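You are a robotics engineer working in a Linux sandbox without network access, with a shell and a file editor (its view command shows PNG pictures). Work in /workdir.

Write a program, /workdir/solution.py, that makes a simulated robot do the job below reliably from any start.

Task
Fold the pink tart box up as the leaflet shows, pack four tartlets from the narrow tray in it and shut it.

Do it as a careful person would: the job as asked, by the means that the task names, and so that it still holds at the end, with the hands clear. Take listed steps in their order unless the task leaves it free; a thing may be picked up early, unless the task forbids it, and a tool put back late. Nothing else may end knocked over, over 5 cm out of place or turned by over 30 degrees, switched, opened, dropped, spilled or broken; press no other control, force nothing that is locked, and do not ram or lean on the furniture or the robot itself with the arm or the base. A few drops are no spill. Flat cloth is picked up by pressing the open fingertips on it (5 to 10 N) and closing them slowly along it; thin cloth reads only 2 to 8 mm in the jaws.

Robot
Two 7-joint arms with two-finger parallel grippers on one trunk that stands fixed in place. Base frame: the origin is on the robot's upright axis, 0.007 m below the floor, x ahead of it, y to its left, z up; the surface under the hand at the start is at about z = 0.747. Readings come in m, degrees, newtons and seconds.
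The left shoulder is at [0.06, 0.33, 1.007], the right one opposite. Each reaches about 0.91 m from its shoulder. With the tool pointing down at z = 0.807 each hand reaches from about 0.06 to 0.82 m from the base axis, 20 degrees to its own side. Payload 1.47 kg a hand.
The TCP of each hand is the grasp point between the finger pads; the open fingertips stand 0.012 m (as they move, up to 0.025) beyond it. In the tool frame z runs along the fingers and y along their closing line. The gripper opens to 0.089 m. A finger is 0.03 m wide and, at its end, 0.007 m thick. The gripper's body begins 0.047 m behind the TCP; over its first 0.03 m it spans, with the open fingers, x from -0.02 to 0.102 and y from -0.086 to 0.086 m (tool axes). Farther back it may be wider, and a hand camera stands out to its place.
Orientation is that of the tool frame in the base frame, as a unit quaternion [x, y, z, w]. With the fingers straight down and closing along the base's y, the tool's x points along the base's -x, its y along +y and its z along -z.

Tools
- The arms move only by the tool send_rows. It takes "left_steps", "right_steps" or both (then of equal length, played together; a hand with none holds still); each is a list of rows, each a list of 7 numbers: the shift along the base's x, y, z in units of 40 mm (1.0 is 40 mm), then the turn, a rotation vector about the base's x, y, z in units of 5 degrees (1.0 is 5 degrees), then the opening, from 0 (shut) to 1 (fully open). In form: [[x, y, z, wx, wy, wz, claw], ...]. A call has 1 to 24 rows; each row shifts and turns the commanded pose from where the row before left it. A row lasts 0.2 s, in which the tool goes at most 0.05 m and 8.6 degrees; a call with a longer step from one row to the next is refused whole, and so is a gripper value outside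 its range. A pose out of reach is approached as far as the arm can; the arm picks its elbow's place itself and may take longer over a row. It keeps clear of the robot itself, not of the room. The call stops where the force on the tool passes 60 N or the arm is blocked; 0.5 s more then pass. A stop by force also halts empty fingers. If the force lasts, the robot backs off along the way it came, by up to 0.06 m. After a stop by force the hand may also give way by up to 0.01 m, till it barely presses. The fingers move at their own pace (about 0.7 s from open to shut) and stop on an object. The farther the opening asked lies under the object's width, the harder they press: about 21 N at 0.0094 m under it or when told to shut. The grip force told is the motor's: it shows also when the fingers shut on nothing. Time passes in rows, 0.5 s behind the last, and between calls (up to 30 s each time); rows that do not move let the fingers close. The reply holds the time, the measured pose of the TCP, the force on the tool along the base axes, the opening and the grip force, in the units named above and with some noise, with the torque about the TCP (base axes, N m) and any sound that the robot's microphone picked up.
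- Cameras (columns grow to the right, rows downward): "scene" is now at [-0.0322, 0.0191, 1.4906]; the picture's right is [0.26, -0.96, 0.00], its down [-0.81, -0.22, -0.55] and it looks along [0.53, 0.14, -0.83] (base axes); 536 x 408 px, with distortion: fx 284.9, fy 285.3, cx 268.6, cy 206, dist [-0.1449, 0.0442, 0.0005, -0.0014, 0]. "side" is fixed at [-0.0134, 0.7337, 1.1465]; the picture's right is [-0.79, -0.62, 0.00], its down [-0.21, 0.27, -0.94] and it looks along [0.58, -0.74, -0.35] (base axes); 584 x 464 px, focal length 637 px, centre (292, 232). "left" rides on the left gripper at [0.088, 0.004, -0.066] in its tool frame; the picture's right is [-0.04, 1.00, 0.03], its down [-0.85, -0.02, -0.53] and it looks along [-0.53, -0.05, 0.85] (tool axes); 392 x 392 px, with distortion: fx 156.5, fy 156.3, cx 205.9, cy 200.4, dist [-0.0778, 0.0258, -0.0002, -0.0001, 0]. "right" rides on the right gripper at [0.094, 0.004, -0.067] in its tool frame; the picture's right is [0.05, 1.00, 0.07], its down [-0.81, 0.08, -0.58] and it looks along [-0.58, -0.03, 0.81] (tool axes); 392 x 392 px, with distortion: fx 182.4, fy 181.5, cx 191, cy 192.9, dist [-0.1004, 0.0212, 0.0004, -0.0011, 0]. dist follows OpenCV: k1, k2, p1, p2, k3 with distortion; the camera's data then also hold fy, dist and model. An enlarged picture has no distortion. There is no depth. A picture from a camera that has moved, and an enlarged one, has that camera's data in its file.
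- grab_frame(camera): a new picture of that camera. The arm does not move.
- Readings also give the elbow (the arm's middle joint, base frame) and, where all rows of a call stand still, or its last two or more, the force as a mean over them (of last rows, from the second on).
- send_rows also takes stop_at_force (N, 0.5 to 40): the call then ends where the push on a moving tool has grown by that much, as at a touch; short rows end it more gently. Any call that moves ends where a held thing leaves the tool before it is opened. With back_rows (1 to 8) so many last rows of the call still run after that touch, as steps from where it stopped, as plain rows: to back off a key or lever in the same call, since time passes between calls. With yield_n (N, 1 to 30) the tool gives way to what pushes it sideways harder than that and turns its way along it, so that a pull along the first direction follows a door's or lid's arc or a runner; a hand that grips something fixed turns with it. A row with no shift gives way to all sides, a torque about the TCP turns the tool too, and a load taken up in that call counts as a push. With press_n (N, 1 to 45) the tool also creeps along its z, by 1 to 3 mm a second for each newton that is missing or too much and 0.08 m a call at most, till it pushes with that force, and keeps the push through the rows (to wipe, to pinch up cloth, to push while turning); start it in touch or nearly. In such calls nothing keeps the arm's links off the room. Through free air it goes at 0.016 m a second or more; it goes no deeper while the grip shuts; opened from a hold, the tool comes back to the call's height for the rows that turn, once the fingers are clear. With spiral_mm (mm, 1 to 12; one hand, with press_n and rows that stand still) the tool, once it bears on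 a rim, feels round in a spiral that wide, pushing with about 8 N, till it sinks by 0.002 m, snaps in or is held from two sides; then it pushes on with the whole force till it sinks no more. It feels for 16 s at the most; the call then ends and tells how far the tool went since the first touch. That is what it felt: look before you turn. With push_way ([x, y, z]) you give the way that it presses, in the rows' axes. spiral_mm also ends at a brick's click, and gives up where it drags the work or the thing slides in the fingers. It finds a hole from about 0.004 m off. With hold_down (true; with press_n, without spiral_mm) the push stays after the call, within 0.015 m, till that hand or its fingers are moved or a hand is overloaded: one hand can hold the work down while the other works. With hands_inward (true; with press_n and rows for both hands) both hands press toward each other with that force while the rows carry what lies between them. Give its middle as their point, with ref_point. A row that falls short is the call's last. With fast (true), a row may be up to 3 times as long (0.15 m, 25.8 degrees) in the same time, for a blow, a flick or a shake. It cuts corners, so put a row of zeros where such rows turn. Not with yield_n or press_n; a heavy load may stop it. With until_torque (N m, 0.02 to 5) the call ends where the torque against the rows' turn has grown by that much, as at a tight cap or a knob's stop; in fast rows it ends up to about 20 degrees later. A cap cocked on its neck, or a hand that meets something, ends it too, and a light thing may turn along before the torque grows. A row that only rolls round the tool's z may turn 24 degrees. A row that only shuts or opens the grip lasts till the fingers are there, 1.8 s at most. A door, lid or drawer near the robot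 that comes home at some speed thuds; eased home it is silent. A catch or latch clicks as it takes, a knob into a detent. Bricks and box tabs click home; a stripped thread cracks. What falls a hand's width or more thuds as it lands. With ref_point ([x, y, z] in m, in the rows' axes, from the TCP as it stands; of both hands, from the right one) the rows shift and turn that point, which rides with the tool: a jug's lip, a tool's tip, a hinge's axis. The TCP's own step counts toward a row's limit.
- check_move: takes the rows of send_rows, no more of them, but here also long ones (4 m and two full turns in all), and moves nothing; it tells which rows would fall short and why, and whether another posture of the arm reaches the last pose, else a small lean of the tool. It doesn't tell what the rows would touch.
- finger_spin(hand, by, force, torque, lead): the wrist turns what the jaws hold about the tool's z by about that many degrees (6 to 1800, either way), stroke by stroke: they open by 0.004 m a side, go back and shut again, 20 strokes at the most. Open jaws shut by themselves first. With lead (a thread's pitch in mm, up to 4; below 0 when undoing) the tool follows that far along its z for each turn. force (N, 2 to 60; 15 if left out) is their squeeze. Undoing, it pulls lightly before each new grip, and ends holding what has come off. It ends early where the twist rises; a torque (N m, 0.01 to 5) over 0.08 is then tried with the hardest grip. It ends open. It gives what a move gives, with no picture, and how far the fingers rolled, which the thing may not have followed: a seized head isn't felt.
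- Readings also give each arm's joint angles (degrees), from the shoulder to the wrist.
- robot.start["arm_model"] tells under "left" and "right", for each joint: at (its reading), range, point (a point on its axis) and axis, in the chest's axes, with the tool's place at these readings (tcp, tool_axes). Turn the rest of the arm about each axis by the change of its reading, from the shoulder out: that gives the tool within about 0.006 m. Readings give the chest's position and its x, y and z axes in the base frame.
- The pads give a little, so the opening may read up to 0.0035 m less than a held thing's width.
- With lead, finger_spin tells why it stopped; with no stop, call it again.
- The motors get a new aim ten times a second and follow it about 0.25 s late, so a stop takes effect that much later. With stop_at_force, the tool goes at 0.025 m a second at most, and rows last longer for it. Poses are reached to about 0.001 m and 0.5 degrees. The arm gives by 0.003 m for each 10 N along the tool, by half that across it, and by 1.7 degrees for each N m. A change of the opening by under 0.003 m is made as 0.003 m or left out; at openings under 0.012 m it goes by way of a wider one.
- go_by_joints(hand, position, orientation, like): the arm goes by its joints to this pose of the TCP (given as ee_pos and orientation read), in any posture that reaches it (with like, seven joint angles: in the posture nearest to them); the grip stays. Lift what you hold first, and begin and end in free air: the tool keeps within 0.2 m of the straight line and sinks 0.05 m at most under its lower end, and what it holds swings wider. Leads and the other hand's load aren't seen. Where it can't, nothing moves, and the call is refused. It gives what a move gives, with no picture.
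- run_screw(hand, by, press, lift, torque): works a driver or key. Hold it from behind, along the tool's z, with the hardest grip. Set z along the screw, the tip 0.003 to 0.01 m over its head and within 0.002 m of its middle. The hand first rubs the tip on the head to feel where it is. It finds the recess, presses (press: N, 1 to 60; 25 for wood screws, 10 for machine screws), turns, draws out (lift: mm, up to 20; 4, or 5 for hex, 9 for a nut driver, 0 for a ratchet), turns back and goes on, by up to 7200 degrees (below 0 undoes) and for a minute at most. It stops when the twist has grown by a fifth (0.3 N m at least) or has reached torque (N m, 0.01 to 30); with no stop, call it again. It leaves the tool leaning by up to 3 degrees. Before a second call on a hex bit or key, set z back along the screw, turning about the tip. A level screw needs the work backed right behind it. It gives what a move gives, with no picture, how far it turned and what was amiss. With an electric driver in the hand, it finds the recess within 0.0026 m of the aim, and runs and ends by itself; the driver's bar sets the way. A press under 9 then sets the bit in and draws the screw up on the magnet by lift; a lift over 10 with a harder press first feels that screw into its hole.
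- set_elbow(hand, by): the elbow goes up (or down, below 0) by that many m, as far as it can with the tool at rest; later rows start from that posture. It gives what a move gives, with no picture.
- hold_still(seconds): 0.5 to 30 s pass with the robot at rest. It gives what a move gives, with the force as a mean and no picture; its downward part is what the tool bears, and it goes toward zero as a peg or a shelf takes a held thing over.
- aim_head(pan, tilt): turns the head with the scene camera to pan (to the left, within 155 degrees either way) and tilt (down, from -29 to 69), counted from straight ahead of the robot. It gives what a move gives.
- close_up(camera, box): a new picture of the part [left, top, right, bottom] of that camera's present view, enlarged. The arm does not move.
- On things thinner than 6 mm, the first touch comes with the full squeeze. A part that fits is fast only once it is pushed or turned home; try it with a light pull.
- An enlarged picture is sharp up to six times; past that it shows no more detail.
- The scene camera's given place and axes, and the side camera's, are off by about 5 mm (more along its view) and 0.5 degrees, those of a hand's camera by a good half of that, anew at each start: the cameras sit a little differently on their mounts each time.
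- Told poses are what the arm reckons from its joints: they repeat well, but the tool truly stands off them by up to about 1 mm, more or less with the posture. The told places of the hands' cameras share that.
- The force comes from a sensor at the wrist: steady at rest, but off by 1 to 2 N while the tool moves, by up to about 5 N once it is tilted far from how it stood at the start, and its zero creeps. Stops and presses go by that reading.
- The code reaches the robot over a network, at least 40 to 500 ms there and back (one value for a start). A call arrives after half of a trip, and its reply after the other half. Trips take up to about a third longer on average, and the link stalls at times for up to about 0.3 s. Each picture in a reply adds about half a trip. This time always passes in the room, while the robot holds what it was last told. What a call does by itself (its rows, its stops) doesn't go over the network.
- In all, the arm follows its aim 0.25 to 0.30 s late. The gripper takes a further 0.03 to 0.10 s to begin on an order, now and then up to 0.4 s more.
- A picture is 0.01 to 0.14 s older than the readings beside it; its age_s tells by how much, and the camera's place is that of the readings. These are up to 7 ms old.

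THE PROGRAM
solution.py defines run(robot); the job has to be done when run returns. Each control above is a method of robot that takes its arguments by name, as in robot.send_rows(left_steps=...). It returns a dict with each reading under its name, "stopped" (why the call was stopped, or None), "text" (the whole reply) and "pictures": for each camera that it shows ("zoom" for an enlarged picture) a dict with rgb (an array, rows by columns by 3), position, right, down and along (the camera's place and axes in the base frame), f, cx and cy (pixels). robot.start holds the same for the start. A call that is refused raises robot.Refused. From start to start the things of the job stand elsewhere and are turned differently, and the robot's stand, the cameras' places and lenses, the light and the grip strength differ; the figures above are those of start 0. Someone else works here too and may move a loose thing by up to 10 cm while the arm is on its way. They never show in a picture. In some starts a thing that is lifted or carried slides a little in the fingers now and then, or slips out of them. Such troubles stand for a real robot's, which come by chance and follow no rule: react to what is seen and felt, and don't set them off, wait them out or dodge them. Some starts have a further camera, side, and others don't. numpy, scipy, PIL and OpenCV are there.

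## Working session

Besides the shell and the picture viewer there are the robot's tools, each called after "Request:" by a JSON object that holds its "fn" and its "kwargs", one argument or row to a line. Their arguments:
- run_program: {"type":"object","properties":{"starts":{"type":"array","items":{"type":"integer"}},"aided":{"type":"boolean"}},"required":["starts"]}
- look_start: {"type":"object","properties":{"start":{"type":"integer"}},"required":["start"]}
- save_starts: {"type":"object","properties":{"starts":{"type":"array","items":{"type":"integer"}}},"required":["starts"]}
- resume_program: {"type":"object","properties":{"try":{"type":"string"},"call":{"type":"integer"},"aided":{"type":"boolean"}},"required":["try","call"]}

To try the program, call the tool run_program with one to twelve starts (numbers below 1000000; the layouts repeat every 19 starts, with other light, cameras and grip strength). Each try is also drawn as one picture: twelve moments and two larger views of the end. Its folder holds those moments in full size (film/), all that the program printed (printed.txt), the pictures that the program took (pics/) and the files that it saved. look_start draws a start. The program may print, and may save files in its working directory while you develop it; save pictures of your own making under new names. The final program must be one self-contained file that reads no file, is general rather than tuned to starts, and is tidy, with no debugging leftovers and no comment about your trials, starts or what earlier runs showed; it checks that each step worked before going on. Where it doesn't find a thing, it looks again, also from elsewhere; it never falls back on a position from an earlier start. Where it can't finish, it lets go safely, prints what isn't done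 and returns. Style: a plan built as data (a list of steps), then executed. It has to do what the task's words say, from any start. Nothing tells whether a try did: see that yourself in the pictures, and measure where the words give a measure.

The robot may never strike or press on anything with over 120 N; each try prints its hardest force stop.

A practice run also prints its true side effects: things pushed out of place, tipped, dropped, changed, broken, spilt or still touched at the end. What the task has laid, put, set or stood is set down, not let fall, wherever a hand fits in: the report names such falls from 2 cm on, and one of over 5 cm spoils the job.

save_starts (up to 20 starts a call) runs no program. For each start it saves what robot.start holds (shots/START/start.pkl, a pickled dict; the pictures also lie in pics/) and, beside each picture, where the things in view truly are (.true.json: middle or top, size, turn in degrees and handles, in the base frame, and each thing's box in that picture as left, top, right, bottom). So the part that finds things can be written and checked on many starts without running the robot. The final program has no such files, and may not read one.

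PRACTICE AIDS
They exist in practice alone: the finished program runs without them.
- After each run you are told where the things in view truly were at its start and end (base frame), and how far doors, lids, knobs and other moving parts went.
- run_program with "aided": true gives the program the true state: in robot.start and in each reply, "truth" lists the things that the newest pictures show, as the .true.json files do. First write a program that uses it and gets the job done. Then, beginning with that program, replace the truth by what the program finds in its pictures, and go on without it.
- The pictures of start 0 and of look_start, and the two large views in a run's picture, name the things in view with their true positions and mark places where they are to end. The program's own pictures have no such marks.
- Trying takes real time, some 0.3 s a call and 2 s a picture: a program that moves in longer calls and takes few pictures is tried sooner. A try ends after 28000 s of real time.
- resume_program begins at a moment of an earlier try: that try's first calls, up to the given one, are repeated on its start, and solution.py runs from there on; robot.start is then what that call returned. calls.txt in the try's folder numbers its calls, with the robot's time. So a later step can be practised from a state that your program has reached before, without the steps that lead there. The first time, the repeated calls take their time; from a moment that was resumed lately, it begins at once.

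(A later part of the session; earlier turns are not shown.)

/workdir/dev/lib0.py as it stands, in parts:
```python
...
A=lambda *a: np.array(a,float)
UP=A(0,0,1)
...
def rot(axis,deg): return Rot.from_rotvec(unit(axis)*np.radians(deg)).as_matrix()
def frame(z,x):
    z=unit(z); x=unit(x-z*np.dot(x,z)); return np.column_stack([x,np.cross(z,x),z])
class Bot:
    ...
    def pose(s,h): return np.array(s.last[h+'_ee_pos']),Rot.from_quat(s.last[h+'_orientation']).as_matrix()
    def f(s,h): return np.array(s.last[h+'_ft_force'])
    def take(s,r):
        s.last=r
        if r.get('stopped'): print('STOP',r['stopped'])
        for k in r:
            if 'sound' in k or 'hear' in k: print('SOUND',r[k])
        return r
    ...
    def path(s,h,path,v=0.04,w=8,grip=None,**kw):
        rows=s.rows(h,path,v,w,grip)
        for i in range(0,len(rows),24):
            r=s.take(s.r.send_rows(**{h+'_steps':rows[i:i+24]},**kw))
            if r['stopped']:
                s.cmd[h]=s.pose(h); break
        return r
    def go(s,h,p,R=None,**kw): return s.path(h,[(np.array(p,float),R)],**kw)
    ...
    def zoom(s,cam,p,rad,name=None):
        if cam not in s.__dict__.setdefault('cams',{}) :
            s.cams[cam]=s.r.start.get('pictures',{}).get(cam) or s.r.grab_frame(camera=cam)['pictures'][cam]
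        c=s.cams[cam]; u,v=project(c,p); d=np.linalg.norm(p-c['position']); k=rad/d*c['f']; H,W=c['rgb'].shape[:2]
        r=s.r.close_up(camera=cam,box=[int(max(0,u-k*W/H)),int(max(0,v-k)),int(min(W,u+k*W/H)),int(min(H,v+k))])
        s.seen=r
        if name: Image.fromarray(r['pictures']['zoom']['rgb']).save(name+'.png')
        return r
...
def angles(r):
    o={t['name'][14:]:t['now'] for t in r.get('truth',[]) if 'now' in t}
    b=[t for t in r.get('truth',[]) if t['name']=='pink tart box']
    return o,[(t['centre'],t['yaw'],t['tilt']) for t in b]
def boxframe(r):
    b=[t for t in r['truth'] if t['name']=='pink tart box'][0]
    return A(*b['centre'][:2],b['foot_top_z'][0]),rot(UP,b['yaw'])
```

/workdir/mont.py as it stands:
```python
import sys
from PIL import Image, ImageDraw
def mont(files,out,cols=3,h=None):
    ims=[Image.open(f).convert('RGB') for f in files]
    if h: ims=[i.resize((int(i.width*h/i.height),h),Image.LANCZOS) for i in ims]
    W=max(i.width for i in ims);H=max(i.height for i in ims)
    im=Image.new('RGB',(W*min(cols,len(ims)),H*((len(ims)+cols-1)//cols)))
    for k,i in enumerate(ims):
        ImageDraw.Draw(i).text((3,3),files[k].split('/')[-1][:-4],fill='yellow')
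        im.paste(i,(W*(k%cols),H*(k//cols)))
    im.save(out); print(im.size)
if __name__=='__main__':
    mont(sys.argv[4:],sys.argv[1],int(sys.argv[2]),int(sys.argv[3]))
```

Request:
{"fn": "run_program", "kwargs": {
  "starts": [0],
  "aided": true
}}

```text
start 0: the program ran to its end; ended at 17 s after 15 calls; force stops 0; side effects: none; picture: runs/005_start0/film.png
truly, at the start (base frame, m): pink tart box middle [0.437, -0.048, 0.748], turned -161.0 degrees; tartlet middle [0.451, 0.305, 0.762], turned 161.0 degrees; pink tart box inside top [0.437, -0.049, 0.749], turned -161.0 degrees; tartlet middle [0.525, 0.272, 0.762], turned -20.0 degrees; tartlet middle [0.379, 0.278, 0.762], turned 145.0 degrees; tartlet middle [0.593, 0.288, 0.762], turned 19.0 degrees; pump barrel middle [0.347, 0.425, 0.771], turned -139.0 degrees; pink tart box left side middle [0.544, -0.011, 0.748], turned to -0.0 degrees (shut 90.0, open 0.0); pink tart box front wall middle [0.399, 0.062, 0.748], turned to -0.0 degrees (shut 90.0, open 0.0); seal ring middle [0.29, 0.365, 0.751], turned -45.0 degrees; pink tart box left front ear middle [0.506, 0.099, 0.748], turned to -0.0 degrees (shut 90.0, open 0.0); plunger spring middle [0.455, 0.381, 0.759], turned -77.0 degrees; pink tart box wall top middle [0.389, 0.09, 0.748], turned to -0.0 degrees (shut 90.0, open 0.0); narrow tray middle [0.492, 0.284, 0.751], turned -95.0 degrees; pink tart box inner wall middle [0.38, 0.118, 0.748], turned to -0.0 degrees (shut 90.0, open 0.0); pink tart box right side middle [0.33, -0.085, 0.748], turned to -0.0 degrees (shut 90.0, open 0.0)
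truly, at the end (base frame, m): pink tart box middle [0.437, -0.048, 0.748], turned -161.0 degrees; tartlet middle [0.451, 0.305, 0.762], turned 161.0 degrees; pink tart box inside top [0.437, -0.049, 0.749], turned -161.0 degrees; tartlet middle [0.525, 0.272, 0.762], turned -20.0 degrees; tartlet middle [0.379, 0.278, 0.762], turned 145.0 degrees; tartlet middle [0.593, 0.288, 0.762], turned 19.0 degrees; pink tart box left front ear middle [0.506, 0.099, 0.748], turned to -0.0 degrees (shut 90.0, open 0.0); pink tart box wall top middle [0.389, 0.09, 0.748], turned to -0.0 degrees (shut 90.0, open 0.0); pink tart box front wall middle [0.399, 0.062, 0.748], turned to -0.0 degrees (shut 90.0, open 0.0); pink tart box inner wall middle [0.38, 0.118, 0.748], turned to -0.0 degrees (shut 90.0, open 0.0); pink tart box left side middle [0.544, -0.011, 0.748], turned to -0.0 degrees (shut 90.0, open 0.0); pink tart box right front ear middle [0.292, 0.025, 0.748], turned to -0.0 degrees (shut 90.0, open 0.0); narrow tray middle [0.492, 0.284, 0.751], turned -95.0 degrees; pink tart box right side middle [0.33, -0.085, 0.748], turned to -0.0 degrees (shut 90.0, open 0.0); pink tart box left back ear middle [0.581, -0.121, 0.748], turned to 0.0 degrees (shut 90.0, open 0.0); pink tart box back wall middle [0.475, -0.158, 0.748], turned to -0.0 degrees (shut 90.0, open 0.0)
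truly, parts that move: pink tart box left side turns from 90 (shut) to 0 (open) degrees: -0 at the start, -0 to -0 on the way, -0 at the end; pink tart box front wall turns from 90 (shut) to 0 (open) degrees: -0 at the start, -0 to -0 on the way, -0 at the end; pink tart box left front ear turns from 90 (shut) to 0 (open) degrees: -0 at the start, -0 to -0 on the way, -0 at the end; pink tart box wall top turns from 90 (shut) to 0 (open) degrees: -0 at the start, -0 to -0 on the way, -0 at the end; pink tart box inner wall turns from 90 (shut) to 0 (open) degrees: -0 at the start, -0 to -0 on the way, -0 at the end; pink tart box right side turns from 90 (shut) to 0 (open) degrees: -0 at the start, -0 to -0 on the way, -0 at the end; pink tart box back wall turns from 90 (shut) to 0 (open) degrees: -0 at the start, -0 to -0 on the way, -0 at the end; pink tart box left back ear turns from 90 (shut) to 0 (open) degrees: 0 at the start, 0 to 0 on the way, 0 at the end
1 0.0887 0.0 [0.4499 0.0999 0.9005]
0.55 0.0488 0.0 [0.4499 0.0999 0.9004]
0 0.0 15.9 [0.4499 0.0999 0.9004]
```

```bash
cd /workdir && python3 mont.py v/a.png 3 0 runs/005_start0/g_*.png
```

```text
(1500, 1000)
```

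View /workdir/v/a.png

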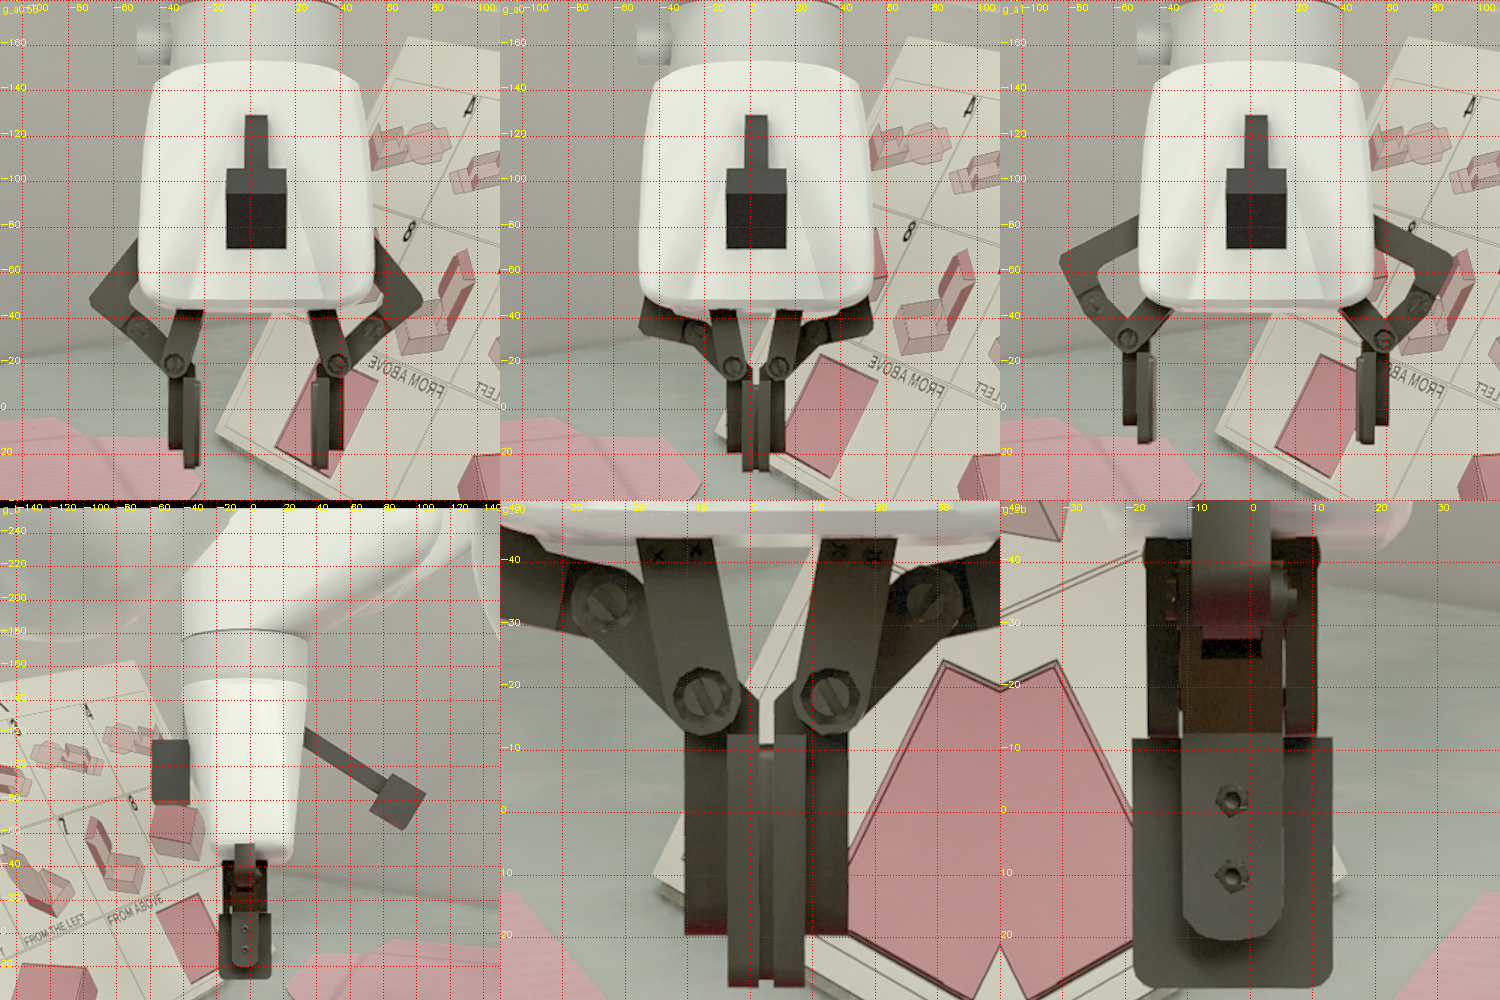

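```bash
cd /workdir && cat >> dev/lib0.py <<'E'
def tipz(w):
    return np.interp(w,[0,0.02,0.049,0.07,0.0887],[0.0248,0.0252,0.0232,0.019,0.012])
def spin(b,h,deg):
    p,R=b.cmd[h]; n=int(np.ceil(abs(deg)/90))
    b.path(h,[(p,rot(UP,deg*(i+1)/n)@R) for i in range(n)],w=8.5)
def show(b,tag,p,rad=0.12,cam='side',h='right'):
    r=b.zoom(cam,p,rad,tag); print(tag,'t',r['t'],*angles(r),'F',b.f(h))
E
cat > dev/e2.py <<'E'
def run(robot):
    b=Bot(robot)
    O,B=boxframe(robot.start); X,Y,Z=B.T
    W=lambda x,y,z:O+B@A(x,y,z)
    b.go('right',A(0.45,-0.2,1.0)); spin(b,'right',-250)
    b.go('left',A(0.4,0.2,1.0),grip=0); spin(b,'left',250)
    RL=frame(-UP+0.3*Y,-Y-X)
    b.go('left',W(-0.0,-0.06,0.02)-RL[:,2]*0.025,RL)
    r=b.go('left',b.cmd['left'][0]-UP*0.03,v=0.002,stop_at_force=3); print(r['text'])
    r=b.take(robot.send_rows(left_steps=[[0]*7]*3,press_n=12,hold_down=True,push_way=[0,0,-1])); print(r['text'])
    RR=rot(Y,-4)@frame(-UP,Y)
    if (RR@A(0,1,0))@X<0: sg=-1
    else: sg=1
    tip=A(0,sg*0.0443,0.012)
    if (RR@tip)[2]>(RR@(tip*A(1,-1,1)))[2]: RR=rot(Y,4)@frame(-UP,Y)
    b.go('right',W(0.148,0.04,0.06)-RR@tip,RR)
    r=b.go('right',W(0.148,0.04,0.008)-RR@tip,RR); print(r['text'])
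    def rep(tag):
        p,R=b.pose('right'); print(tag,'tip',B.T@(p+R@tip-O)*1000,'F',B.T@b.f('right'),'L',B.T@b.f('left'),b.pose('left')[0])
    rep('above')
    r=b.go('right',b.cmd['right'][0]-UP*0.015,v=0.001,stop_at_force=2); rep('touch')
    b.take(robot.hold_still(seconds=0.5)); rep('still')
    for i in range(4):
        b.go('right',b.cmd['right'][0]+UP*0.0003); rep('up')
        if b.f('right')[2]<0.7: break
    r=b.go('right',b.cmd['right'][0]-X*0.015,v=0.001,stop_at_force=3); rep('edge')
    show(b,'a0',W(0.14,0.04,0.02),0.08)
    for k in range(4):
        r=b.go('right',b.cmd['right'][0]+UP*0.008,v=0.001,press_n=4,push_way=list(-X)); rep('lift')
        show(b,f'a{k+1}',W(0.14,0.04,0.02),0.08)
    print(r['text'])
E
cat dev/lib0.py dev/e2.py > solution.py
```

```text
(no output)
```

Request:
{"fn": "run_program", "kwargs": {
  "starts": [0],
  "aided": true
}}

```text
start 0: the program crashed; ended at 36 s after 16 calls; force stops 0; side effects: party box is still touched; picture: runs/006_start0/film.png
truly, at the start (base frame, m): pink tart box middle [0.437, -0.048, 0.748], turned -161.0 degrees; tartlet middle [0.451, 0.305, 0.762], turned 161.0 degrees; pink tart box inside top [0.437, -0.049, 0.749], turned -161.0 degrees; tartlet middle [0.525, 0.272, 0.762], turned -20.0 degrees; tartlet middle [0.379, 0.278, 0.762], turned 145.0 degrees; tartlet middle [0.593, 0.288, 0.762], turned 19.0 degrees; pump barrel middle [0.347, 0.425, 0.771], turned -139.0 degrees; pink tart box left side middle [0.544, -0.011, 0.748], turned to -0.0 degrees (shut 90.0, open 0.0); pink tart box front wall middle [0.399, 0.062, 0.748], turned to -0.0 degrees (shut 90.0, open 0.0); seal ring middle [0.29, 0.365, 0.751], turned -45.0 degrees; pink tart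 box left front ear middle [0.506, 0.099, 0.748], turned to -0.0 degrees (shut 90.0, open 0.0); plunger spring middle [0.455, 0.381, 0.759], turned -77.0 degrees; pink tart box wall top middle [0.389, 0.09, 0.748], turned to -0.0 degrees (shut 90.0, open 0.0); narrow tray middle [0.492, 0.284, 0.751], turned -95.0 degrees; pink tart box inner wall middle [0.38, 0.118, 0.748], turned to -0.0 degrees (shut 90.0, open 0.0); pink tart box right side middle [0.33, -0.085, 0.748], turned to -0.0 degrees (shut 90.0, open 0.0)
truly, at the end (base frame, m): pink tart box middle [0.437, -0.048, 0.748], turned -161.0 degrees; tartlet middle [0.451, 0.305, 0.762], turned 161.0 degrees; pink tart box inside top [0.438, -0.049, 0.749], turned -161.0 degrees; tartlet middle [0.525, 0.272, 0.762], turned -20.0 degrees; tartlet middle [0.379, 0.278, 0.762], turned 145.0 degrees; tartlet middle [0.593, 0.288, 0.762], turned 19.0 degrees; pink tart box right side middle [0.33, -0.085, 0.748], turned to 0.0 degrees (shut 90.0, open 0.0); pink tart box front wall middle [0.399, 0.062, 0.748], turned to 0.0 degrees (shut 90.0, open 0.0); pink tart box right back ear middle [0.369, -0.195, 0.748], turned to 0.0 degrees (shut 90.0, open 0.0); pink tart box wall top middle [0.39, 0.09, 0.748], turned to -0.0 degrees (shut 90.0, open 0.0); pink tart box inner wall middle [0.38, 0.117, 0.748], turned to -0.0 degrees (shut 90.0, open 0.0); pink tart box left front ear middle [0.506, 0.099, 0.748], turned to 0.0 degrees (shut 90.0, open 0.0); pink tart box right front ear middle [0.293, 0.025, 0.748], turned to 0.0 degrees (shut 90.0, open 0.0); pink tart box back wall middle [0.475, -0.158, 0.748], turned to 0.0 degrees (shut 90.0, open 0.0); pink tart box left side middle [0.544, -0.011, 0.748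], turned to 0.0 degrees (shut 90.0, open 0.0); pink tart box right lid wing middle [0.415, -0.303, 0.748], turned to 0.0 degrees (shut 90.0, open 0.0)
truly, parts that move: pink tart box left side turns from 90 (shut) to 0 (open) degrees: -0 at the start, -0 to -0 on the way, 0 at the end; pink tart box front wall turns from 90 (shut) to 0 (open) degrees: -0 at the start, -0 to -0 on the way, 0 at the end; pink tart box left front ear turns from 90 (shut) to 0 (open) degrees: -0 at the start, -0 to -0 on the way, 0 at the end; pink tart box wall top turns from 90 (shut) to 0 (open) degrees: -0 at the start, -0 to -0 on the way, -0 at the end; pink tart box inner wall turns from 90 (shut) to 0 (open) degrees: -0 at the start, -0 to -0 on the way, -0 at the end; pink tart box right side turns from 90 (shut) to 0 (open) degrees: -0 at the start, -0 to -0 on the way, 0 at the end; pink tart box back wall turns from 90 (shut) to 0 (open) degrees: -0 at the start, -0 to -0 on the way, 0 at the end; pink tart box right back ear turns from 90 (shut) to 0 (open) degrees: 0 at the start, 0 to 0 on the way, 0 at the end
ool's z of: [320.0, -120.0]
chest position: [-0.0004, 0.0001, 1.007]
chest axes: [[1.0, 0.0, 0.0003], [0.0, 1.0, -0.0001], [-0.0003, 0.0001, 1.0]]
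head pan, tilt: [15.3, 56.6]
t: 29.0
left_ee_pos: [0.4157, 0.0151, 0.7747]
left_orientation: [0.845, 0.515, -0.029, 0.139]
left_ft_force: [-4.2, 2.7, 11.9]
left_still pressing with: 12
left_wrist_torque: [0.15, 0.0, 0.05]
left_gripper_width: 0.0
left_finger_force: 15.3
left_joint angles: [45.4, 16.0, -2.7, 137.8, 35.8, 14.2, 71.7]
left_elbow: [0.1541, 0.2379, 1.274]
right_ee_pos: [0.3504, -0.1198, 0.7701]
right_orientation: [0.816, -0.577, 0.022, -0.029]
right_ft_force: [0.1, -0.3, -0.1]
right_wrist_torque: [0.04, 0.02, 0.0]
right_gripper_width: 0.0887
right_finger_force: 0.1
right_joint angles: [-1.0, 2.6, 36.1, 155.4, -8.6, 18.7, 113.6]
right_elbow: [0.1161, -0.3, 1.2981]
right joints allow a turn about the tool's z of: [60.0, -330.0]
chest position: [-0.0003, 0.0001, 1.007]
chest axes: [[1.0, 0.0, 0.0002], [0.0, 1.0, 0.0], [-0.0002, 0.0, 1.0]]
head pan, tilt: [15.3, 56.6]
above tip [148.5662  40.0833   7.9108] F [ 0.0031  0.3162 -0.1   ] L [ 3.0921 -3.9203 11.9   ] [0.4157 0.0151 0.7747]
STOP stopped in row 10 (right hand): the force on the tool changed by as much as was asked; the commanded pose now lies on the row's line, as far along as the tool got
touch tip [148.6224  39.8467   0.4919] F [0.0326 0.0946 0.    ] L [ 2.903  -3.8552 11.8   ] [0.4157 0.0151 0.7747]
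still tip [148.5415  40.0675   0.5402] F [-0.0294  0.2217 -0.1   ] L [ 2.8736 -3.6335 11.6   ] [0.4158 0.0151 0.7747]
up tip [148.4841  39.957    0.4695] F [-0.062   0.1271 -0.2   ] L [ 2.903  -3.8552 11.6   ] [0.4158 0.0151 0.7747]
STOP stopped in row 7 (right hand): the force on the tool changed by as much as was asked; the commanded pose now lies on the row's line, as far along as the tool got
edge tip [144.3082  39.8084   0.6695] F [-0.0294  0.2217  0.    ] L [ 2.7465 -3.6955 12.    ] [0.4158 0.0151 0.7747]
Traceback (most recent call last):
  File "solution.py", line 101, in run
    show(b,'a0',W(0.14,0.04,0.02),0.08)
    ~~~~^^^^^^^^^^^^^^^^^^^^^^^^^^^^^^^
  File "solution.py", line 74, in show
    r=b.zoom(cam,p,rad,tag); print(tag,'t',r['t'],*angles(r),'F',b.f(h))
                                           ~^^^^^
KeyError: 't'
```

```bash
cd /workdir && R=$(ls -d runs/* | tail -1); grep -v -E "^(chest|head|left_el|right_el|left_or|right_or|.*_finger_f|.*gripper_w)" $R/printed.txt | head -70; python3 mont.py v/a.png 3 320 $R/a?.png
```

```text
STOP stopped in row 10 (left hand): the force on the tool changed by as much as was asked; the commanded pose now lies on the row's line, as far along as the tool got
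t: 24.6
left_ee_pos: [0.4158, 0.0151, 0.7756]
left_ft_force: [-0.1, 0.0, 1.2]
left_wrist_torque: [-0.01, -0.05, -0.01]
left_joint angles: [45.3, 15.8, -2.7, 137.8, 35.8, 14.5, 71.6]
right_ee_pos: [0.4495, -0.2002, 1.0003]
right_ft_force: [0.1, -0.1, 0.0]
right_wrist_torque: [0.01, 0.02, 0.0]
right_joint angles: [-4.6, -13.6, 21.1, 124.7, 5.2, 67.8, 83.7]
left joints allow a turn about the tool's z of: [320.0, -120.0]
stopped in row 10 (left hand): the force on the tool changed by as much as was asked; the commanded pose now lies on the row's line, as far along as the tool got
t: 25.9
left_ee_pos: [0.4156, 0.0152, 0.7747]
left_ft_force: [-4.4, 3.3, 13.4]
left_mean force: [-3.62, 2.62, 10.48]
left_still pressing with: 12
left_wrist_torque: [0.16, 0.04, 0.02]
left_joint angles: [45.4, 16.0, -2.7, 137.9, 35.8, 14.2, 71.7]
right_ee_pos: [0.4493, -0.2002, 1.0005]
right_ft_force: [0.2, -0.1, -0.1]
right_mean force: [0.14, -0.06, -0.08]
right_wrist_torque: [0.01, 0.01, 0.0]
right_joint angles: [-4.6, -13.6, 21.1, 124.7, 5.2, 67.8, 83.7]
left joints allow a turn about the tool's z of: [320.0, -120.0]
t: 29.0
left_ee_pos: [0.4157, 0.0151, 0.7747]
left_ft_force: [-4.2, 2.7, 11.9]
left_still pressing with: 12
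left_wrist_torque: [0.15, 0.0, 0.05]
left_joint angles: [45.4, 16.0, -2.7, 137.8, 35.8, 14.2, 71.7]
right_ee_pos: [0.3504, -0.1198, 0.7701]
right_ft_force: [0.1, -0.3, -0.1]
right_wrist_torque: [0.04, 0.02, 0.0]
right_joint angles: [-1.0, 2.6, 36.1, 155.4, -8.6, 18.7, 113.6]
right joints allow a turn about the tool's z of: [60.0, -330.0]
above tip [148.5662  40.0833   7.9108] F [ 0.0031  0.3162 -0.1   ] L [ 3.0921 -3.9203 11.9   ] [0.4157 0.0151 0.7747]
STOP stopped in row 10 (right hand): the force on the tool changed by as much as was asked; the commanded pose now lies on the row's line, as far along as the tool got
touch tip [148.6224  39.8467   0.4919] F [0.0326 0.0946 0.    ] L [ 2.903  -3.8552 11.8   ] [0.4157 0.0151 0.7747]
still tip [148.5415  40.0675   0.5402] F [-0.0294  0.2217 -0.1   ] L [ 2.8736 -3.6335 11.6   ] [0.4158 0.0151 0.7747]
up tip [148.4841  39.957    0.4695] F [-0.062   0.1271 -0.2   ] L [ 2.903  -3.8552 11.6   ] [0.4158 0.0151 0.7747]
STOP stopped in row 7 (right hand): the force on the tool changed by as much as was asked; the commanded pose now lies on the row's line, as far along as the tool got
edge tip [144.3082  39.8084   0.6695] F [-0.0294  0.2217  0.    ] L [ 2.7465 -3.6955 12.    ] [0.4158 0.0151 0.7747]
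Traceback (most recent call last):
  File "solution.py", line 101, in run
    show(b,'a0',W(0.14,0.04,0.02),0.08)
    ~~~~^^^^^^^^^^^^^^^^^^^^^^^^^^^^^^^
  File "solution.py", line 74, in show
    r=b.zoom(cam,p,rad,tag); print(tag,'t',r['t'],*angles(r),'F',b.f(h))
                                           ~^^^^^
KeyError: 't'
(402, 320)
```

View /workdir/v/a.png

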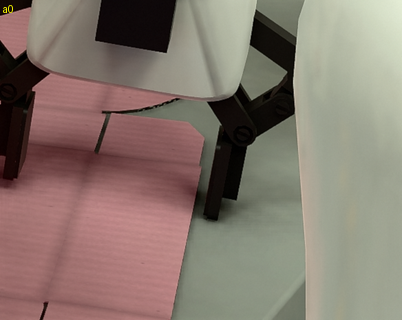

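```bash
cd /workdir && sed -i "s/print(tag,'t',r\['t'\],/print(tag,/" dev/lib0.py && cat runs/006_start0/calls.txt && cat > dev/e2.py <<'E'
def run(robot):
    b=Bot(robot); t0=time.time()
    O,B=A(0.437,-0.048,0.747),rot(UP,-161); X,Y,Z=B.T
    W=lambda x,y,z:O+B@A(x,y,z)
    RR=b.pose('right')[1]
    sg=np.sign(RR[:,1]@X)
    tip=A(0,sg*0.0443,0.012)
    def rep(tag):
        p,R=b.pose('right'); q,Q=b.cmd['right']; print(tag,'cmd',(B.T@(q+Q@tip-O)*1000).round(1),'tip',(B.T@(p+R@tip-O)*1000).round(1),'F',(B.T@b.f('right')).round(1),'L',(B.T@b.f('left')).round(1),b.last['t'],round(time.time()-t0,1),angles(b.last)[0].get('right side'))
    rep('above')
    b.go('right',b.cmd['right'][0]-UP*0.006); rep('dn')
    for i in range(10):
        b.go('right',b.cmd['right'][0]-UP*0.0005); rep('dn')
        if b.f('right')[2]>1.5: break
    for i in range(4):
        b.go('right',b.cmd['right'][0]+UP*0.0003); rep('up')
        if b.f('right')[2]<0.5: break
    b.go('right',b.cmd['right'][0]-X*0.004); rep('in')
    for i in range(14):
        b.go('right',b.cmd['right'][0]-X*0.0007); rep('in')
        if b.f('right')@X>3: break
    show(b,'a0',W(0.14,0.04,0.02),0.08)
    p0=b.cmd['right'][0]; L=0.054
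    for k,a in enumerate((3,6,10,15,20,25,30,35,40,50)):
        a=np.radians(a)
        r=b.go('right',p0+UP*L*np.sin(a)-X*L*(1-np.cos(a)),v=0.002); rep('lift')
        if k%2: show(b,f'a{k}',W(0.14,0.04,0.02),0.08)
E
cat dev/lib0.py dev/e2.py > solution.py
```

```text
1 2.6 s send_rows
2 9.0 s send_rows
3 10.9 s send_rows
4 12.4 s send_rows
5 17.9 s send_rows
6 19.8 s send_rows
7 21.9 s send_rows
8 24.6 s send_rows
9 25.9 s send_rows
10 27.9 s send_rows
11 29.0 s send_rows
12 31.6 s send_rows
13 32.9 s hold_still
14 33.9 s send_rows
15 35.9 s send_rows
16 36.0 s close_up
```

Request:
{"fn": "resume_program", "kwargs": {
  "try": "006_start0",
  "call": 11,
  "aided": true
}}

```text
start 0: the program ran to its end; ended at 63 s after 37 calls; force stops 0; side effects: party box is still touched; picture: runs/007_start0/film.png
truly, at the start (base frame, m): pink tart box middle [0.437, -0.048, 0.748], turned -161.0 degrees; tartlet middle [0.451, 0.305, 0.762], turned 161.0 degrees; pink tart box inside top [0.437, -0.049, 0.749], turned -161.0 degrees; tartlet middle [0.525, 0.272, 0.762], turned -20.0 degrees; tartlet middle [0.379, 0.278, 0.762], turned 145.0 degrees; tartlet middle [0.593, 0.288, 0.762], turned 19.0 degrees; pump barrel middle [0.347, 0.425, 0.771], turned -139.0 degrees; pink tart box left side middle [0.544, -0.011, 0.748], turned to -0.0 degrees (shut 90.0, open 0.0); pink tart box front wall middle [0.399, 0.062, 0.748], turned to -0.0 degrees (shut 90.0, open 0.0); seal ring middle [0.29, 0.365, 0.751], turned -45.0 degrees; pink tart box left front ear middle [0.506, 0.099, 0.748], turned to -0.0 degrees (shut 90.0, open 0.0); plunger spring middle [0.455, 0.381, 0.759], turned -77.0 degrees; pink tart box wall top middle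 [0.389, 0.09, 0.748], turned to -0.0 degrees (shut 90.0, open 0.0); narrow tray middle [0.492, 0.284, 0.751], turned -95.0 degrees; pink tart box inner wall middle [0.38, 0.118, 0.748], turned to -0.0 degrees (shut 90.0, open 0.0); pink tart box right side middle [0.33, -0.085, 0.748], turned to -0.0 degrees (shut 90.0, open 0.0)
truly, at the end (base frame, m): pink tart box middle [0.439, -0.048, 0.748], turned -161.0 degrees; tartlet middle [0.451, 0.305, 0.762], turned 161.0 degrees; pink tart box inside top [0.439, -0.049, 0.749], turned -161.0 degrees; tartlet middle [0.525, 0.272, 0.762], turned -20.0 degrees; tartlet middle [0.379, 0.278, 0.762], turned 145.0 degrees; tartlet middle [0.593, 0.288, 0.762], turned 19.0 degrees; pink tart box front wall middle [0.4, 0.062, 0.748], turned to 0.0 degrees (shut 90.0, open 0.0); pink tart box right side middle [0.332, -0.086, 0.748], turned to 1.2 degrees (shut 90.0, open 0.0); pink tart box wall top middle [0.39, 0.09, 0.748], turned to -0.0 degrees (shut 90.0, open 0.0); pink tart box right back ear middle [0.371, -0.195, 0.748], turned to 0.0 degrees (shut 90.0, open 0.0); pink tart box inner wall middle [0.381, 0.117, 0.748], turned to -0.0 degrees (shut 90.0, open 0.0); pink tart box back wall middle [0.477, -0.158, 0.748], turned to -0.0 degrees (shut 90.0, open 0.0); pink tart box left front ear middle [0.507, 0.099, 0.748], turned to 0.0 degrees (shut 90.0, open 0.0); pink tart box right front ear middle [0.294, 0.024, 0.748], turned to 0.0 degrees (shut 90.0, open 0.0); pink tart box left side middle [0.545, -0.011, 0.748], turned to 0.0 degrees (shut 90.0, open 0.0); pink tart box right lid wing middle [0.418, -0.303, 0.748], turned to 0.0 degrees (shut 90.0, open 0.0)
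truly, parts that move: pink tart box left side turns from 90 (shut) to 0 (open) degrees: -0 at the start, -0 to -0 on the way, 0 at the end; pink tart box front wall turns from 90 (shut) to 0 (open) degrees: -0 at the start, -0 to -0 on the way, 0 at the end; pink tart box left front ear turns from 90 (shut) to 0 (open) degrees: -0 at the start, -0 to -0 on the way, 0 at the end; pink tart box wall top turns from 90 (shut) to 0 (open) degrees: -0 at the start, -0 to -0 on the way, -0 at the end; pink tart box inner wall turns from 90 (shut) to 0 (open) degrees: -0 at the start, -0 to -0 on the way, -0 at the end; pink tart box right side turns from 90 (shut) to 0 (open) degrees: -0 at the start, -0 to 1.2 on the way, 1.2 at the end; pink tart box back wall turns from 90 (shut) to 0 (open) degrees: -0 at the start, -0 to -0 on the way, -0 at the end; pink tart box right back ear turns from 90 (shut) to 0 (open) degrees: 0 at the start, 0 to 0 on the way, 0 at the end
 'right front ear': 0.0, 'left side': 0.0, 'right lid wing': 0.0} [([0.438, -0.048, 0.748], -161.0, 0)] F [-3.2 -3.1  0.9]
lift cmd [136.9  40.1   3.5] tip [136.2  40.5   3.8] F [ 0.1  0.3 -0.2] L [ 1.8 -3.3 12.5] 49.1 30.0 1.2
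lift cmd [136.7  40.1   6.4] tip [136.8  40.5   6.6] F [ 0.2 -0.2 -0.1] L [ 0.9 -1.5 10.7] 50.2 31.3 1.2
a1 {'right side': 1.2, 'front wall': 0.0, 'right back ear': 0.0, 'wall top': -0.0, 'inner wall': -0.0, 'back wall': 0.0, 'left front ear': 0.0, 'right front ear': 0.0, 'left side': 0.0, 'right lid wing': 0.0} [([0.439, -0.048, 0.748], -161.0, 0)] F [-0.2  0.1 -0.1]
lift cmd [136.1  40.1  10.1] tip [136.1  40.3  10.6] F [-0.   0.5 -0.1] L [ 1.5 -2.3 11.9] 51.7 33.4 1.2
lift cmd [135.1  40.1  14.7] tip [134.5  40.1  15. ] F [0.  0.4 0. ] L [ 1.4 -2.2 12. ] 53.0 35.1 1.2
a3 {'right side': 1.2, 'front wall': 0.0, 'wall top': -0.0, 'right back ear': 0.0, 'inner wall': -0.0, 'back wall': 0.0, 'left front ear': 0.0, 'right front ear': 0.0, 'left side': 0.0, 'right lid wing': 0.0} [([0.439, -0.048, 0.748], -161.0, 0)] F [ 0.1 -0.4  0. ]
lift cmd [133.7  40.1  19.2] tip [133.4  40.1  19.4] F [-0.1  0.1 -0.3] L [ 1.6 -2.5 12.6] 54.7 37.4 1.2
lift cmd [131.9  40.1  23.5] tip [131.8  40.4  23.3] F [-0.1  0.   0. ] L [ 1.6 -2.5 12.3] 56.0 38.9 1.2
a5 {'front wall': 0.0, 'right side': 1.2, 'wall top': -0.0, 'right back ear': 0.0, 'inner wall': -0.0, 'back wall': -0.0, 'left front ear': 0.0, 'right front ear': 0.0, 'left side': 0.0, 'right lid wing': 0.0} [([0.439, -0.048, 0.748], -161.0, 0)] F [0.1 0.  0. ]
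lift cmd [129.7  40.1  27.7] tip [129.2  40.1  28.5] F [ 0.   0.3 -0.3] L [ 1.3 -2.1 11.9] 57.6 41.3 1.2
lift cmd [127.2  40.1  31.7] tip [126.7  40.5  31.7] F [-0.   0.2 -0.1] L [ 1.4 -2.4 12.2] 58.9 43.1 1.2
a7 {'front wall': 0.0, 'right side': 1.2, 'wall top': -0.0, 'right back ear': 0.0, 'inner wall': -0.0, 'back wall': -0.0, 'left front ear': 0.0, 'right front ear': 0.0, 'left side': 0.0, 'right lid wing': 0.0} [([0.439, -0.048, 0.748], -161.0, 0)] F [ 0.1 -0.2 -0.1]
lift cmd [124.3  40.1  35.4] tip [124.1  40.3  35.4] F [-0.2  0.2  0. ] L [ 1.4 -2.5 12.3] 60.5 45.6 1.2
lift cmd [117.7  40.1  42.1] tip [117.6  40.3  41.7] F [-0.1  0.3 -0.1] L [ 1.5 -2.2 12. ] 62.2 47.7 1.2
a9 {'front wall': 0.0, 'right side': 1.2, 'wall top': -0.0, 'right back ear': 0.0, 'inner wall': -0.0, 'back wall': -0.0, 'left front ear': 0.0, 'right front ear': 0.0, 'left side': 0.0, 'right lid wing': 0.0} [([0.439, -0.048, 0.748], -161.0, 0)] F [ 0.2 -0.2 -0.1]
```

```bash
cd /workdir; R=$(ls -d runs/* | tail -1); cut -c1-170 $R/printed.txt | head -70; python3 mont.py v/a.png 3 320 $R/a?.png
```

```text
above cmd [148.7  40.1   7.8] tip [148.7  40.1   7.8] F [ 0.   0.3 -0.1] L [ 3.1 -3.9 11.9] 29.0 0.0 0.0
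dn cmd [148.7  40.1   1.8] tip [148.7  39.9   1.9] F [-0.3 -0.1 -0.4] L [ 3.  -4.2 12.6] 30.0 1.4 0.0
dn cmd [148.7  40.1   1.3] tip [148.5  39.9   1.7] F [-0.3  0.2 -0.3] L [ 2.9 -4.1 11.5] 30.9 2.8 0.0
dn cmd [148.7  40.1   0.8] tip [148.6  40.    0.8] F [-0.1  0.1 -0.2] L [ 3.1 -4.2 12.1] 31.8 4.0 0.0
dn cmd [148.7  40.1   0.3] tip [148.6  40.    0.8] F [-0.1  0.  -0.1] L [ 2.6 -3.9 12.1] 32.7 5.2 0.0
dn cmd [148.7  40.1  -0.2] tip [148.5  40.    0.5] F [-0.1  0.3  1.9] L [ 2.7 -3.7 11.9] 33.6 6.3 0.0
up cmd [148.7  40.1   0.1] tip [148.6  40.    0.5] F [-0.6  0.7  2.2] L [ 2.9 -3.9 12. ] 34.5 7.4 0.0
up cmd [148.7  40.1   0.4] tip [148.9  39.8   0.5] F [-0.3  0.2  0.5] L [ 2.6 -3.6 11.7] 35.5 8.6 0.0
up cmd [148.7  40.1   0.7] tip [148.9  39.7   0.5] F [ 0.1 -0.1  0.4] L [ 2.9 -3.6 11.9] 36.4 9.9 0.0
in cmd [144.7  40.1   0.7] tip [144.5  39.7   0.6] F [-0.3  0.2 -0.1] L [ 2.9 -3.9 12. ] 37.3 11.0 0.0
in cmd [144.   40.1   0.7] tip [143.8  39.8   0.7] F [-0.1  0.3 -0.3] L [ 3.  -3.7 11.8] 38.1 12.1 0.0
in cmd [143.3  40.1   0.7] tip [142.8  39.8   0.8] F [-0.   0.2 -0.4] L [ 2.8 -3.7 11.8] 39.0 13.2 0.0
in cmd [142.6  40.1   0.7] tip [142.8  39.7   0.7] F [-0.1  0.3 -0.4] L [ 2.6 -3.5 11.8] 39.9 14.4 0.0
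in cmd [141.9  40.1   0.7] tip [141.8  39.9   0.6] F [ 0.2  0.2 -0.1] L [ 2.5 -3.4 11.6] 40.8 15.5 0.0
in cmd [141.2  40.1   0.7] tip [141.1  39.9   0.8] F [ 0.1  0.1 -0.1] L [ 2.6 -3.4 11.6] 41.8 16.9 0.0
in cmd [140.5  40.1   0.7] tip [140.1  39.8   1. ] F [ 0.   0.  -0.1] L [ 2.4 -3.4 11.8] 42.6 18.0 0.0
in cmd [139.8  40.1   0.7] tip [139.3  41.1   1. ] F [-0.1  0.1 -0.2] L [ 2.4 -3.6 11.3] 43.6 19.3 0.0
in cmd [139.1  40.1   0.7] tip [138.8  41.    1.1] F [ 0.7  0.2 -0.1] L [ 2.5 -3.6 11.5] 44.5 20.6 -0.0
in cmd [138.4  40.1   0.7] tip [138.7  40.9   1.2] F [2.  0.3 0. ] L [ 2.6 -3.2 11.6] 45.4 22.2 -0.0
in cmd [137.7  40.1   0.7] tip [138.5  41.1   1.2] F [2.5 0.4 0. ] L [ 2.3 -3.4 11.3] 46.2 24.0 -0.0
in cmd [137.   40.1   0.7] tip [138.3  41.    1.1] F [4.  1.9 0.9] L [ 2. -3. 11.] 47.2 26.0 -0.0
a0 {'right side': -0.0, 'front wall': 0.0, 'right back ear': 0.0, 'wall top': -0.0, 'inner wall': -0.0, 'back wall': 0.0, 'left front ear': 0.0, 'right front ear': 0.0, '
lift cmd [136.9  40.1   3.5] tip [136.2  40.5   3.8] F [ 0.1  0.3 -0.2] L [ 1.8 -3.3 12.5] 49.1 30.0 1.2
lift cmd [136.7  40.1   6.4] tip [136.8  40.5   6.6] F [ 0.2 -0.2 -0.1] L [ 0.9 -1.5 10.7] 50.2 31.3 1.2
a1 {'right side': 1.2, 'front wall': 0.0, 'right back ear': 0.0, 'wall top': -0.0, 'inner wall': -0.0, 'back wall': 0.0, 'left front ear': 0.0, 'right front ear': 0.0, 'l
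lift cmd [136.1  40.1  10.1] tip [136.1  40.3  10.6] F [-0.   0.5 -0.1] L [ 1.5 -2.3 11.9] 51.7 33.4 1.2
lift cmd [135.1  40.1  14.7] tip [134.5  40.1  15. ] F [0.  0.4 0. ] L [ 1.4 -2.2 12. ] 53.0 35.1 1.2
a3 {'right side': 1.2, 'front wall': 0.0, 'wall top': -0.0, 'right back ear': 0.0, 'inner wall': -0.0, 'back wall': 0.0, 'left front ear': 0.0, 'right front ear': 0.0, 'l
lift cmd [133.7  40.1  19.2] tip [133.4  40.1  19.4] F [-0.1  0.1 -0.3] L [ 1.6 -2.5 12.6] 54.7 37.4 1.2
lift cmd [131.9  40.1  23.5] tip [131.8  40.4  23.3] F [-0.1  0.   0. ] L [ 1.6 -2.5 12.3] 56.0 38.9 1.2
a5 {'front wall': 0.0, 'right side': 1.2, 'wall top': -0.0, 'right back ear': 0.0, 'inner wall': -0.0, 'back wall': -0.0, 'left front ear': 0.0, 'right front ear': 0.0, '
lift cmd [129.7  40.1  27.7] tip [129.2  40.1  28.5] F [ 0.   0.3 -0.3] L [ 1.3 -2.1 11.9] 57.6 41.3 1.2
lift cmd [127.2  40.1  31.7] tip [126.7  40.5  31.7] F [-0.   0.2 -0.1] L [ 1.4 -2.4 12.2] 58.9 43.1 1.2
a7 {'front wall': 0.0, 'right side': 1.2, 'wall top': -0.0, 'right back ear': 0.0, 'inner wall': -0.0, 'back wall': -0.0, 'left front ear': 0.0, 'right front ear': 0.0, '
lift cmd [124.3  40.1  35.4] tip [124.1  40.3  35.4] F [-0.2  0.2  0. ] L [ 1.4 -2.5 12.3] 60.5 45.6 1.2
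lift cmd [117.7  40.1  42.1] tip [117.6  40.3  41.7] F [-0.1  0.3 -0.1] L [ 1.5 -2.2 12. ] 62.2 47.7 1.2
a9 {'front wall': 0.0, 'right side': 1.2, 'wall top': -0.0, 'right back ear': 0.0, 'inner wall': -0.0, 'back wall': -0.0, 'left front ear': 0.0, 'right front ear': 0.0, '
(1206, 640)
```

View /workdir/v/a.png

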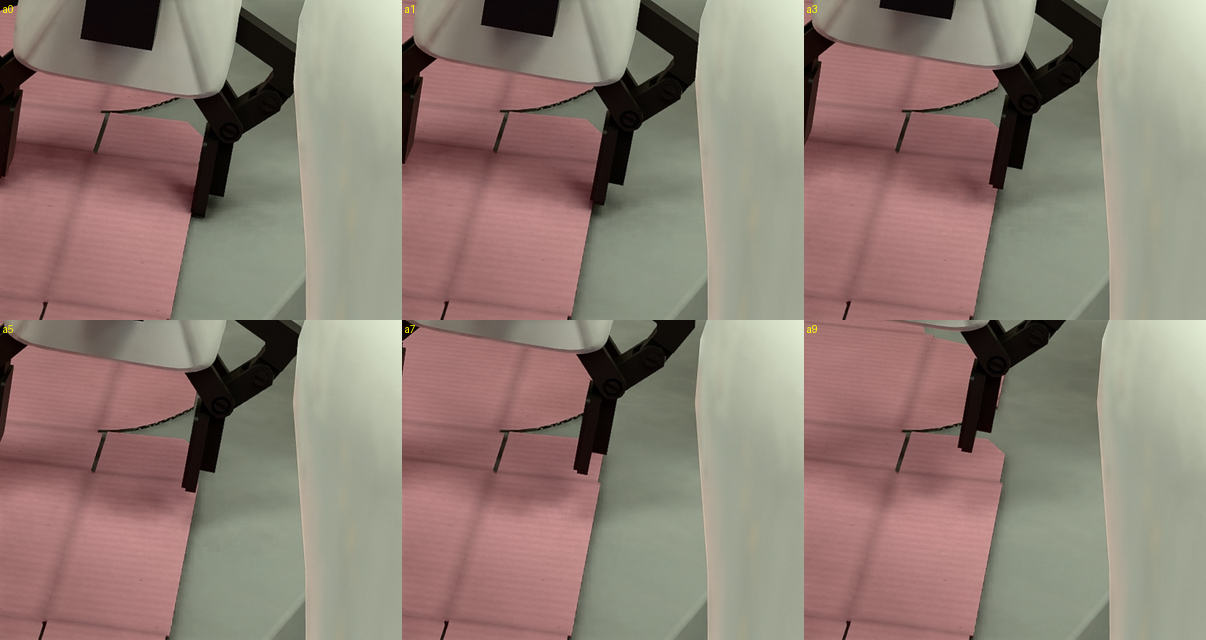

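```bash
cd /workdir && cat >> dev/lib0.py <<'E'
import builtins
def print(*a):
    with open('log.txt','a') as f: builtins.print(*a,file=f)
E
cat > last.sh <<'E'
R=$(ls -d runs/* | tail -1); echo $R; cut -c1-${W:-200} $R/log.txt | tail -${N:-70}; ls $R/a*.png >/dev/null 2>&1 && python3 mont.py v/a.png ${C:-4} ${H:-260} $R/a*.png
E
cat > dev/e2.py <<'E'
def run(robot):
    b=Bot(robot); t0=time.time()
    O,B=A(0.437,-0.048,0.747),rot(UP,-161); X,Y,Z=B.T
    W=lambda x,y,z:O+B@A(x,y,z)
    RR=b.pose('right')[1]
    sg=np.sign(RR[:,1]@X)
    tip=A(0,sg*0.0443,0.012)
    def rep(tag):
        p,R=b.pose('right'); q,Q=b.cmd['right']; print(tag,'cmd',(B.T@(q+Q@tip-O)*1000).round(1),'tip',(B.T@(p+R@tip-O)*1000).round(1),'F',(B.T@b.f('right')).round(1),'L',(B.T@b.f('left')).round(1),b.last['t'],angles(b.last)[0].get('right side'),angles(b.last)[1])
    b.take(robot.send_rows(left_steps=[[0]*7]*3,press_n=25,hold_down=True,push_way=[0,0,-1]))
    RR=rot(Y,-2)@RR if (rot(Y,-2)@RR)[2,2]<RR[2,2] else rot(Y,2)@RR
    T=lambda x,z,**k:b.go('right',W(x,0.04,z)-RR@tip,RR,**k)
    T(0.142,0.002); rep('a')
    T(0.142,-0.0002); rep('a')
    x=0.137
    for i in range(10):
        T(x,-0.0002); rep('in')
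        if b.f('right')@X>9: break
        x-=0.001
    L=0.053
    for k,a in enumerate((1,2,3,4,6,10,15,20,25,30,35,40,50,60,70,80,90)):
        a=np.radians(a)
        T(x-L*(1-np.cos(a)),min(0.033,L*np.sin(a)),v=0.001); rep('lift')
        if k in(6,11,16): show(b,f'a{k}',W(0.12,0.04,0.02),0.08)
        if k==6 and angles(b.last)[0].get('right side')<8: return
    for x in (0.09,0.10,0.11,0.12,0.13):
        T(x,0.025); rep('back')
    for i in range(2):
        b.take(robot.hold_still(seconds=3)); rep('wait')
E
cat dev/lib0.py dev/e2.py > solution.py
```

```text
(no output)
```

Request:
{"fn": "resume_program", "kwargs": {
  "try": "006_start0",
  "call": 11,
  "aided": true
}}

```text
start 0: the program ran to its end; ended at 80 s after 37 calls; force stops 0; side effects: party box is still touched; picture: runs/008_start0/film.png
truly, at the start (base frame, m): pink tart box middle [0.437, -0.048, 0.748], turned -161.0 degrees; tartlet middle [0.451, 0.305, 0.762], turned 161.0 degrees; pink tart box inside top [0.437, -0.049, 0.749], turned -161.0 degrees; tartlet middle [0.525, 0.272, 0.762], turned -20.0 degrees; tartlet middle [0.379, 0.278, 0.762], turned 145.0 degrees; tartlet middle [0.593, 0.288, 0.762], turned 19.0 degrees; pump barrel middle [0.347, 0.425, 0.771], turned -139.0 degrees; pink tart box left side middle [0.544, -0.011, 0.748], turned to -0.0 degrees (shut 90.0, open 0.0); pink tart box front wall middle [0.399, 0.062, 0.748], turned to -0.0 degrees (shut 90.0, open 0.0); seal ring middle [0.29, 0.365, 0.751], turned -45.0 degrees; pink tart box left front ear middle [0.506, 0.099, 0.748], turned to -0.0 degrees (shut 90.0, open 0.0); plunger spring middle [0.455, 0.381, 0.759], turned -77.0 degrees; pink tart box wall top middle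 [0.389, 0.09, 0.748], turned to -0.0 degrees (shut 90.0, open 0.0); narrow tray middle [0.492, 0.284, 0.751], turned -95.0 degrees; pink tart box inner wall middle [0.38, 0.118, 0.748], turned to -0.0 degrees (shut 90.0, open 0.0); pink tart box right side middle [0.33, -0.085, 0.748], turned to -0.0 degrees (shut 90.0, open 0.0)
truly, at the end (base frame, m): pink tart box middle [0.441, -0.049, 0.748], turned -160.0 degrees; tartlet middle [0.451, 0.305, 0.762], turned 161.0 degrees; pink tart box inside top [0.441, -0.05, 0.749], turned -160.0 degrees; tartlet middle [0.525, 0.272, 0.762], turned -20.0 degrees; tartlet middle [0.379, 0.278, 0.762], turned 145.0 degrees; tartlet middle [0.593, 0.288, 0.762], turned 19.0 degrees; pink tart box front wall middle [0.401, 0.061, 0.748], turned to 0.0 degrees (shut 90.0, open 0.0); pink tart box right side middle [0.334, -0.087, 0.748], turned to 0.1 degrees (shut 90.0, open 0.0); pink tart box wall top middle [0.392, 0.089, 0.748], turned to -0.0 degrees (shut 90.0, open 0.0); pink tart box right back ear middle [0.373, -0.196, 0.748], turned to 0.0 degrees (shut 90.0, open 0.0); pink tart box inner wall middle [0.382, 0.116, 0.748], turned to -0.0 degrees (shut 90.0, open 0.0); pink tart box back wall middle [0.48, -0.158, 0.748], turned to 0.0 degrees (shut 90.0, open 0.0); pink tart box left front ear middle [0.508, 0.099, 0.748], turned to 0.0 degrees (shut 90.0, open 0.0); pink tart box right front ear middle [0.295, 0.023, 0.748], turned to 0.0 degrees (shut 90.0, open 0.0); pink tart box left side middle [0.547, -0.011, 0.748], turned to 0.0 degrees (shut 90.0, open 0.0); pink tart box right lid wing middle [0.421, -0.303, 0.748], turned to 0.0 degrees (shut 90.0, open 0.0)
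truly, parts that move: pink tart box left side turns from 90 (shut) to 0 (open) degrees: -0 at the start, -0 to -0 on the way, 0 at the end; pink tart box front wall turns from 90 (shut) to 0 (open) degrees: -0 at the start, -0 to -0 on the way, 0 at the end; pink tart box left front ear turns from 90 (shut) to 0 (open) degrees: -0 at the start, -0 to -0 on the way, 0 at the end; pink tart box wall top turns from 90 (shut) to 0 (open) degrees: -0 at the start, -0 to -0 on the way, -0 at the end; pink tart box inner wall turns from 90 (shut) to 0 (open) degrees: -0 at the start, -0 to -0 on the way, -0 at the end; pink tart box right side turns from 90 (shut) to 0 (open) degrees: -0 at the start, -0 to 12.4 on the way, 0.1 at the end; pink tart box right back ear turns from 90 (shut) to 0 (open) degrees: 0 at the start, 0 to 0 on the way, 0 at the end; pink tart box right front ear turns from 90 (shut) to 0 (open) degrees: 0 at the start, 0 to 0 on the way, 0 at the end
```

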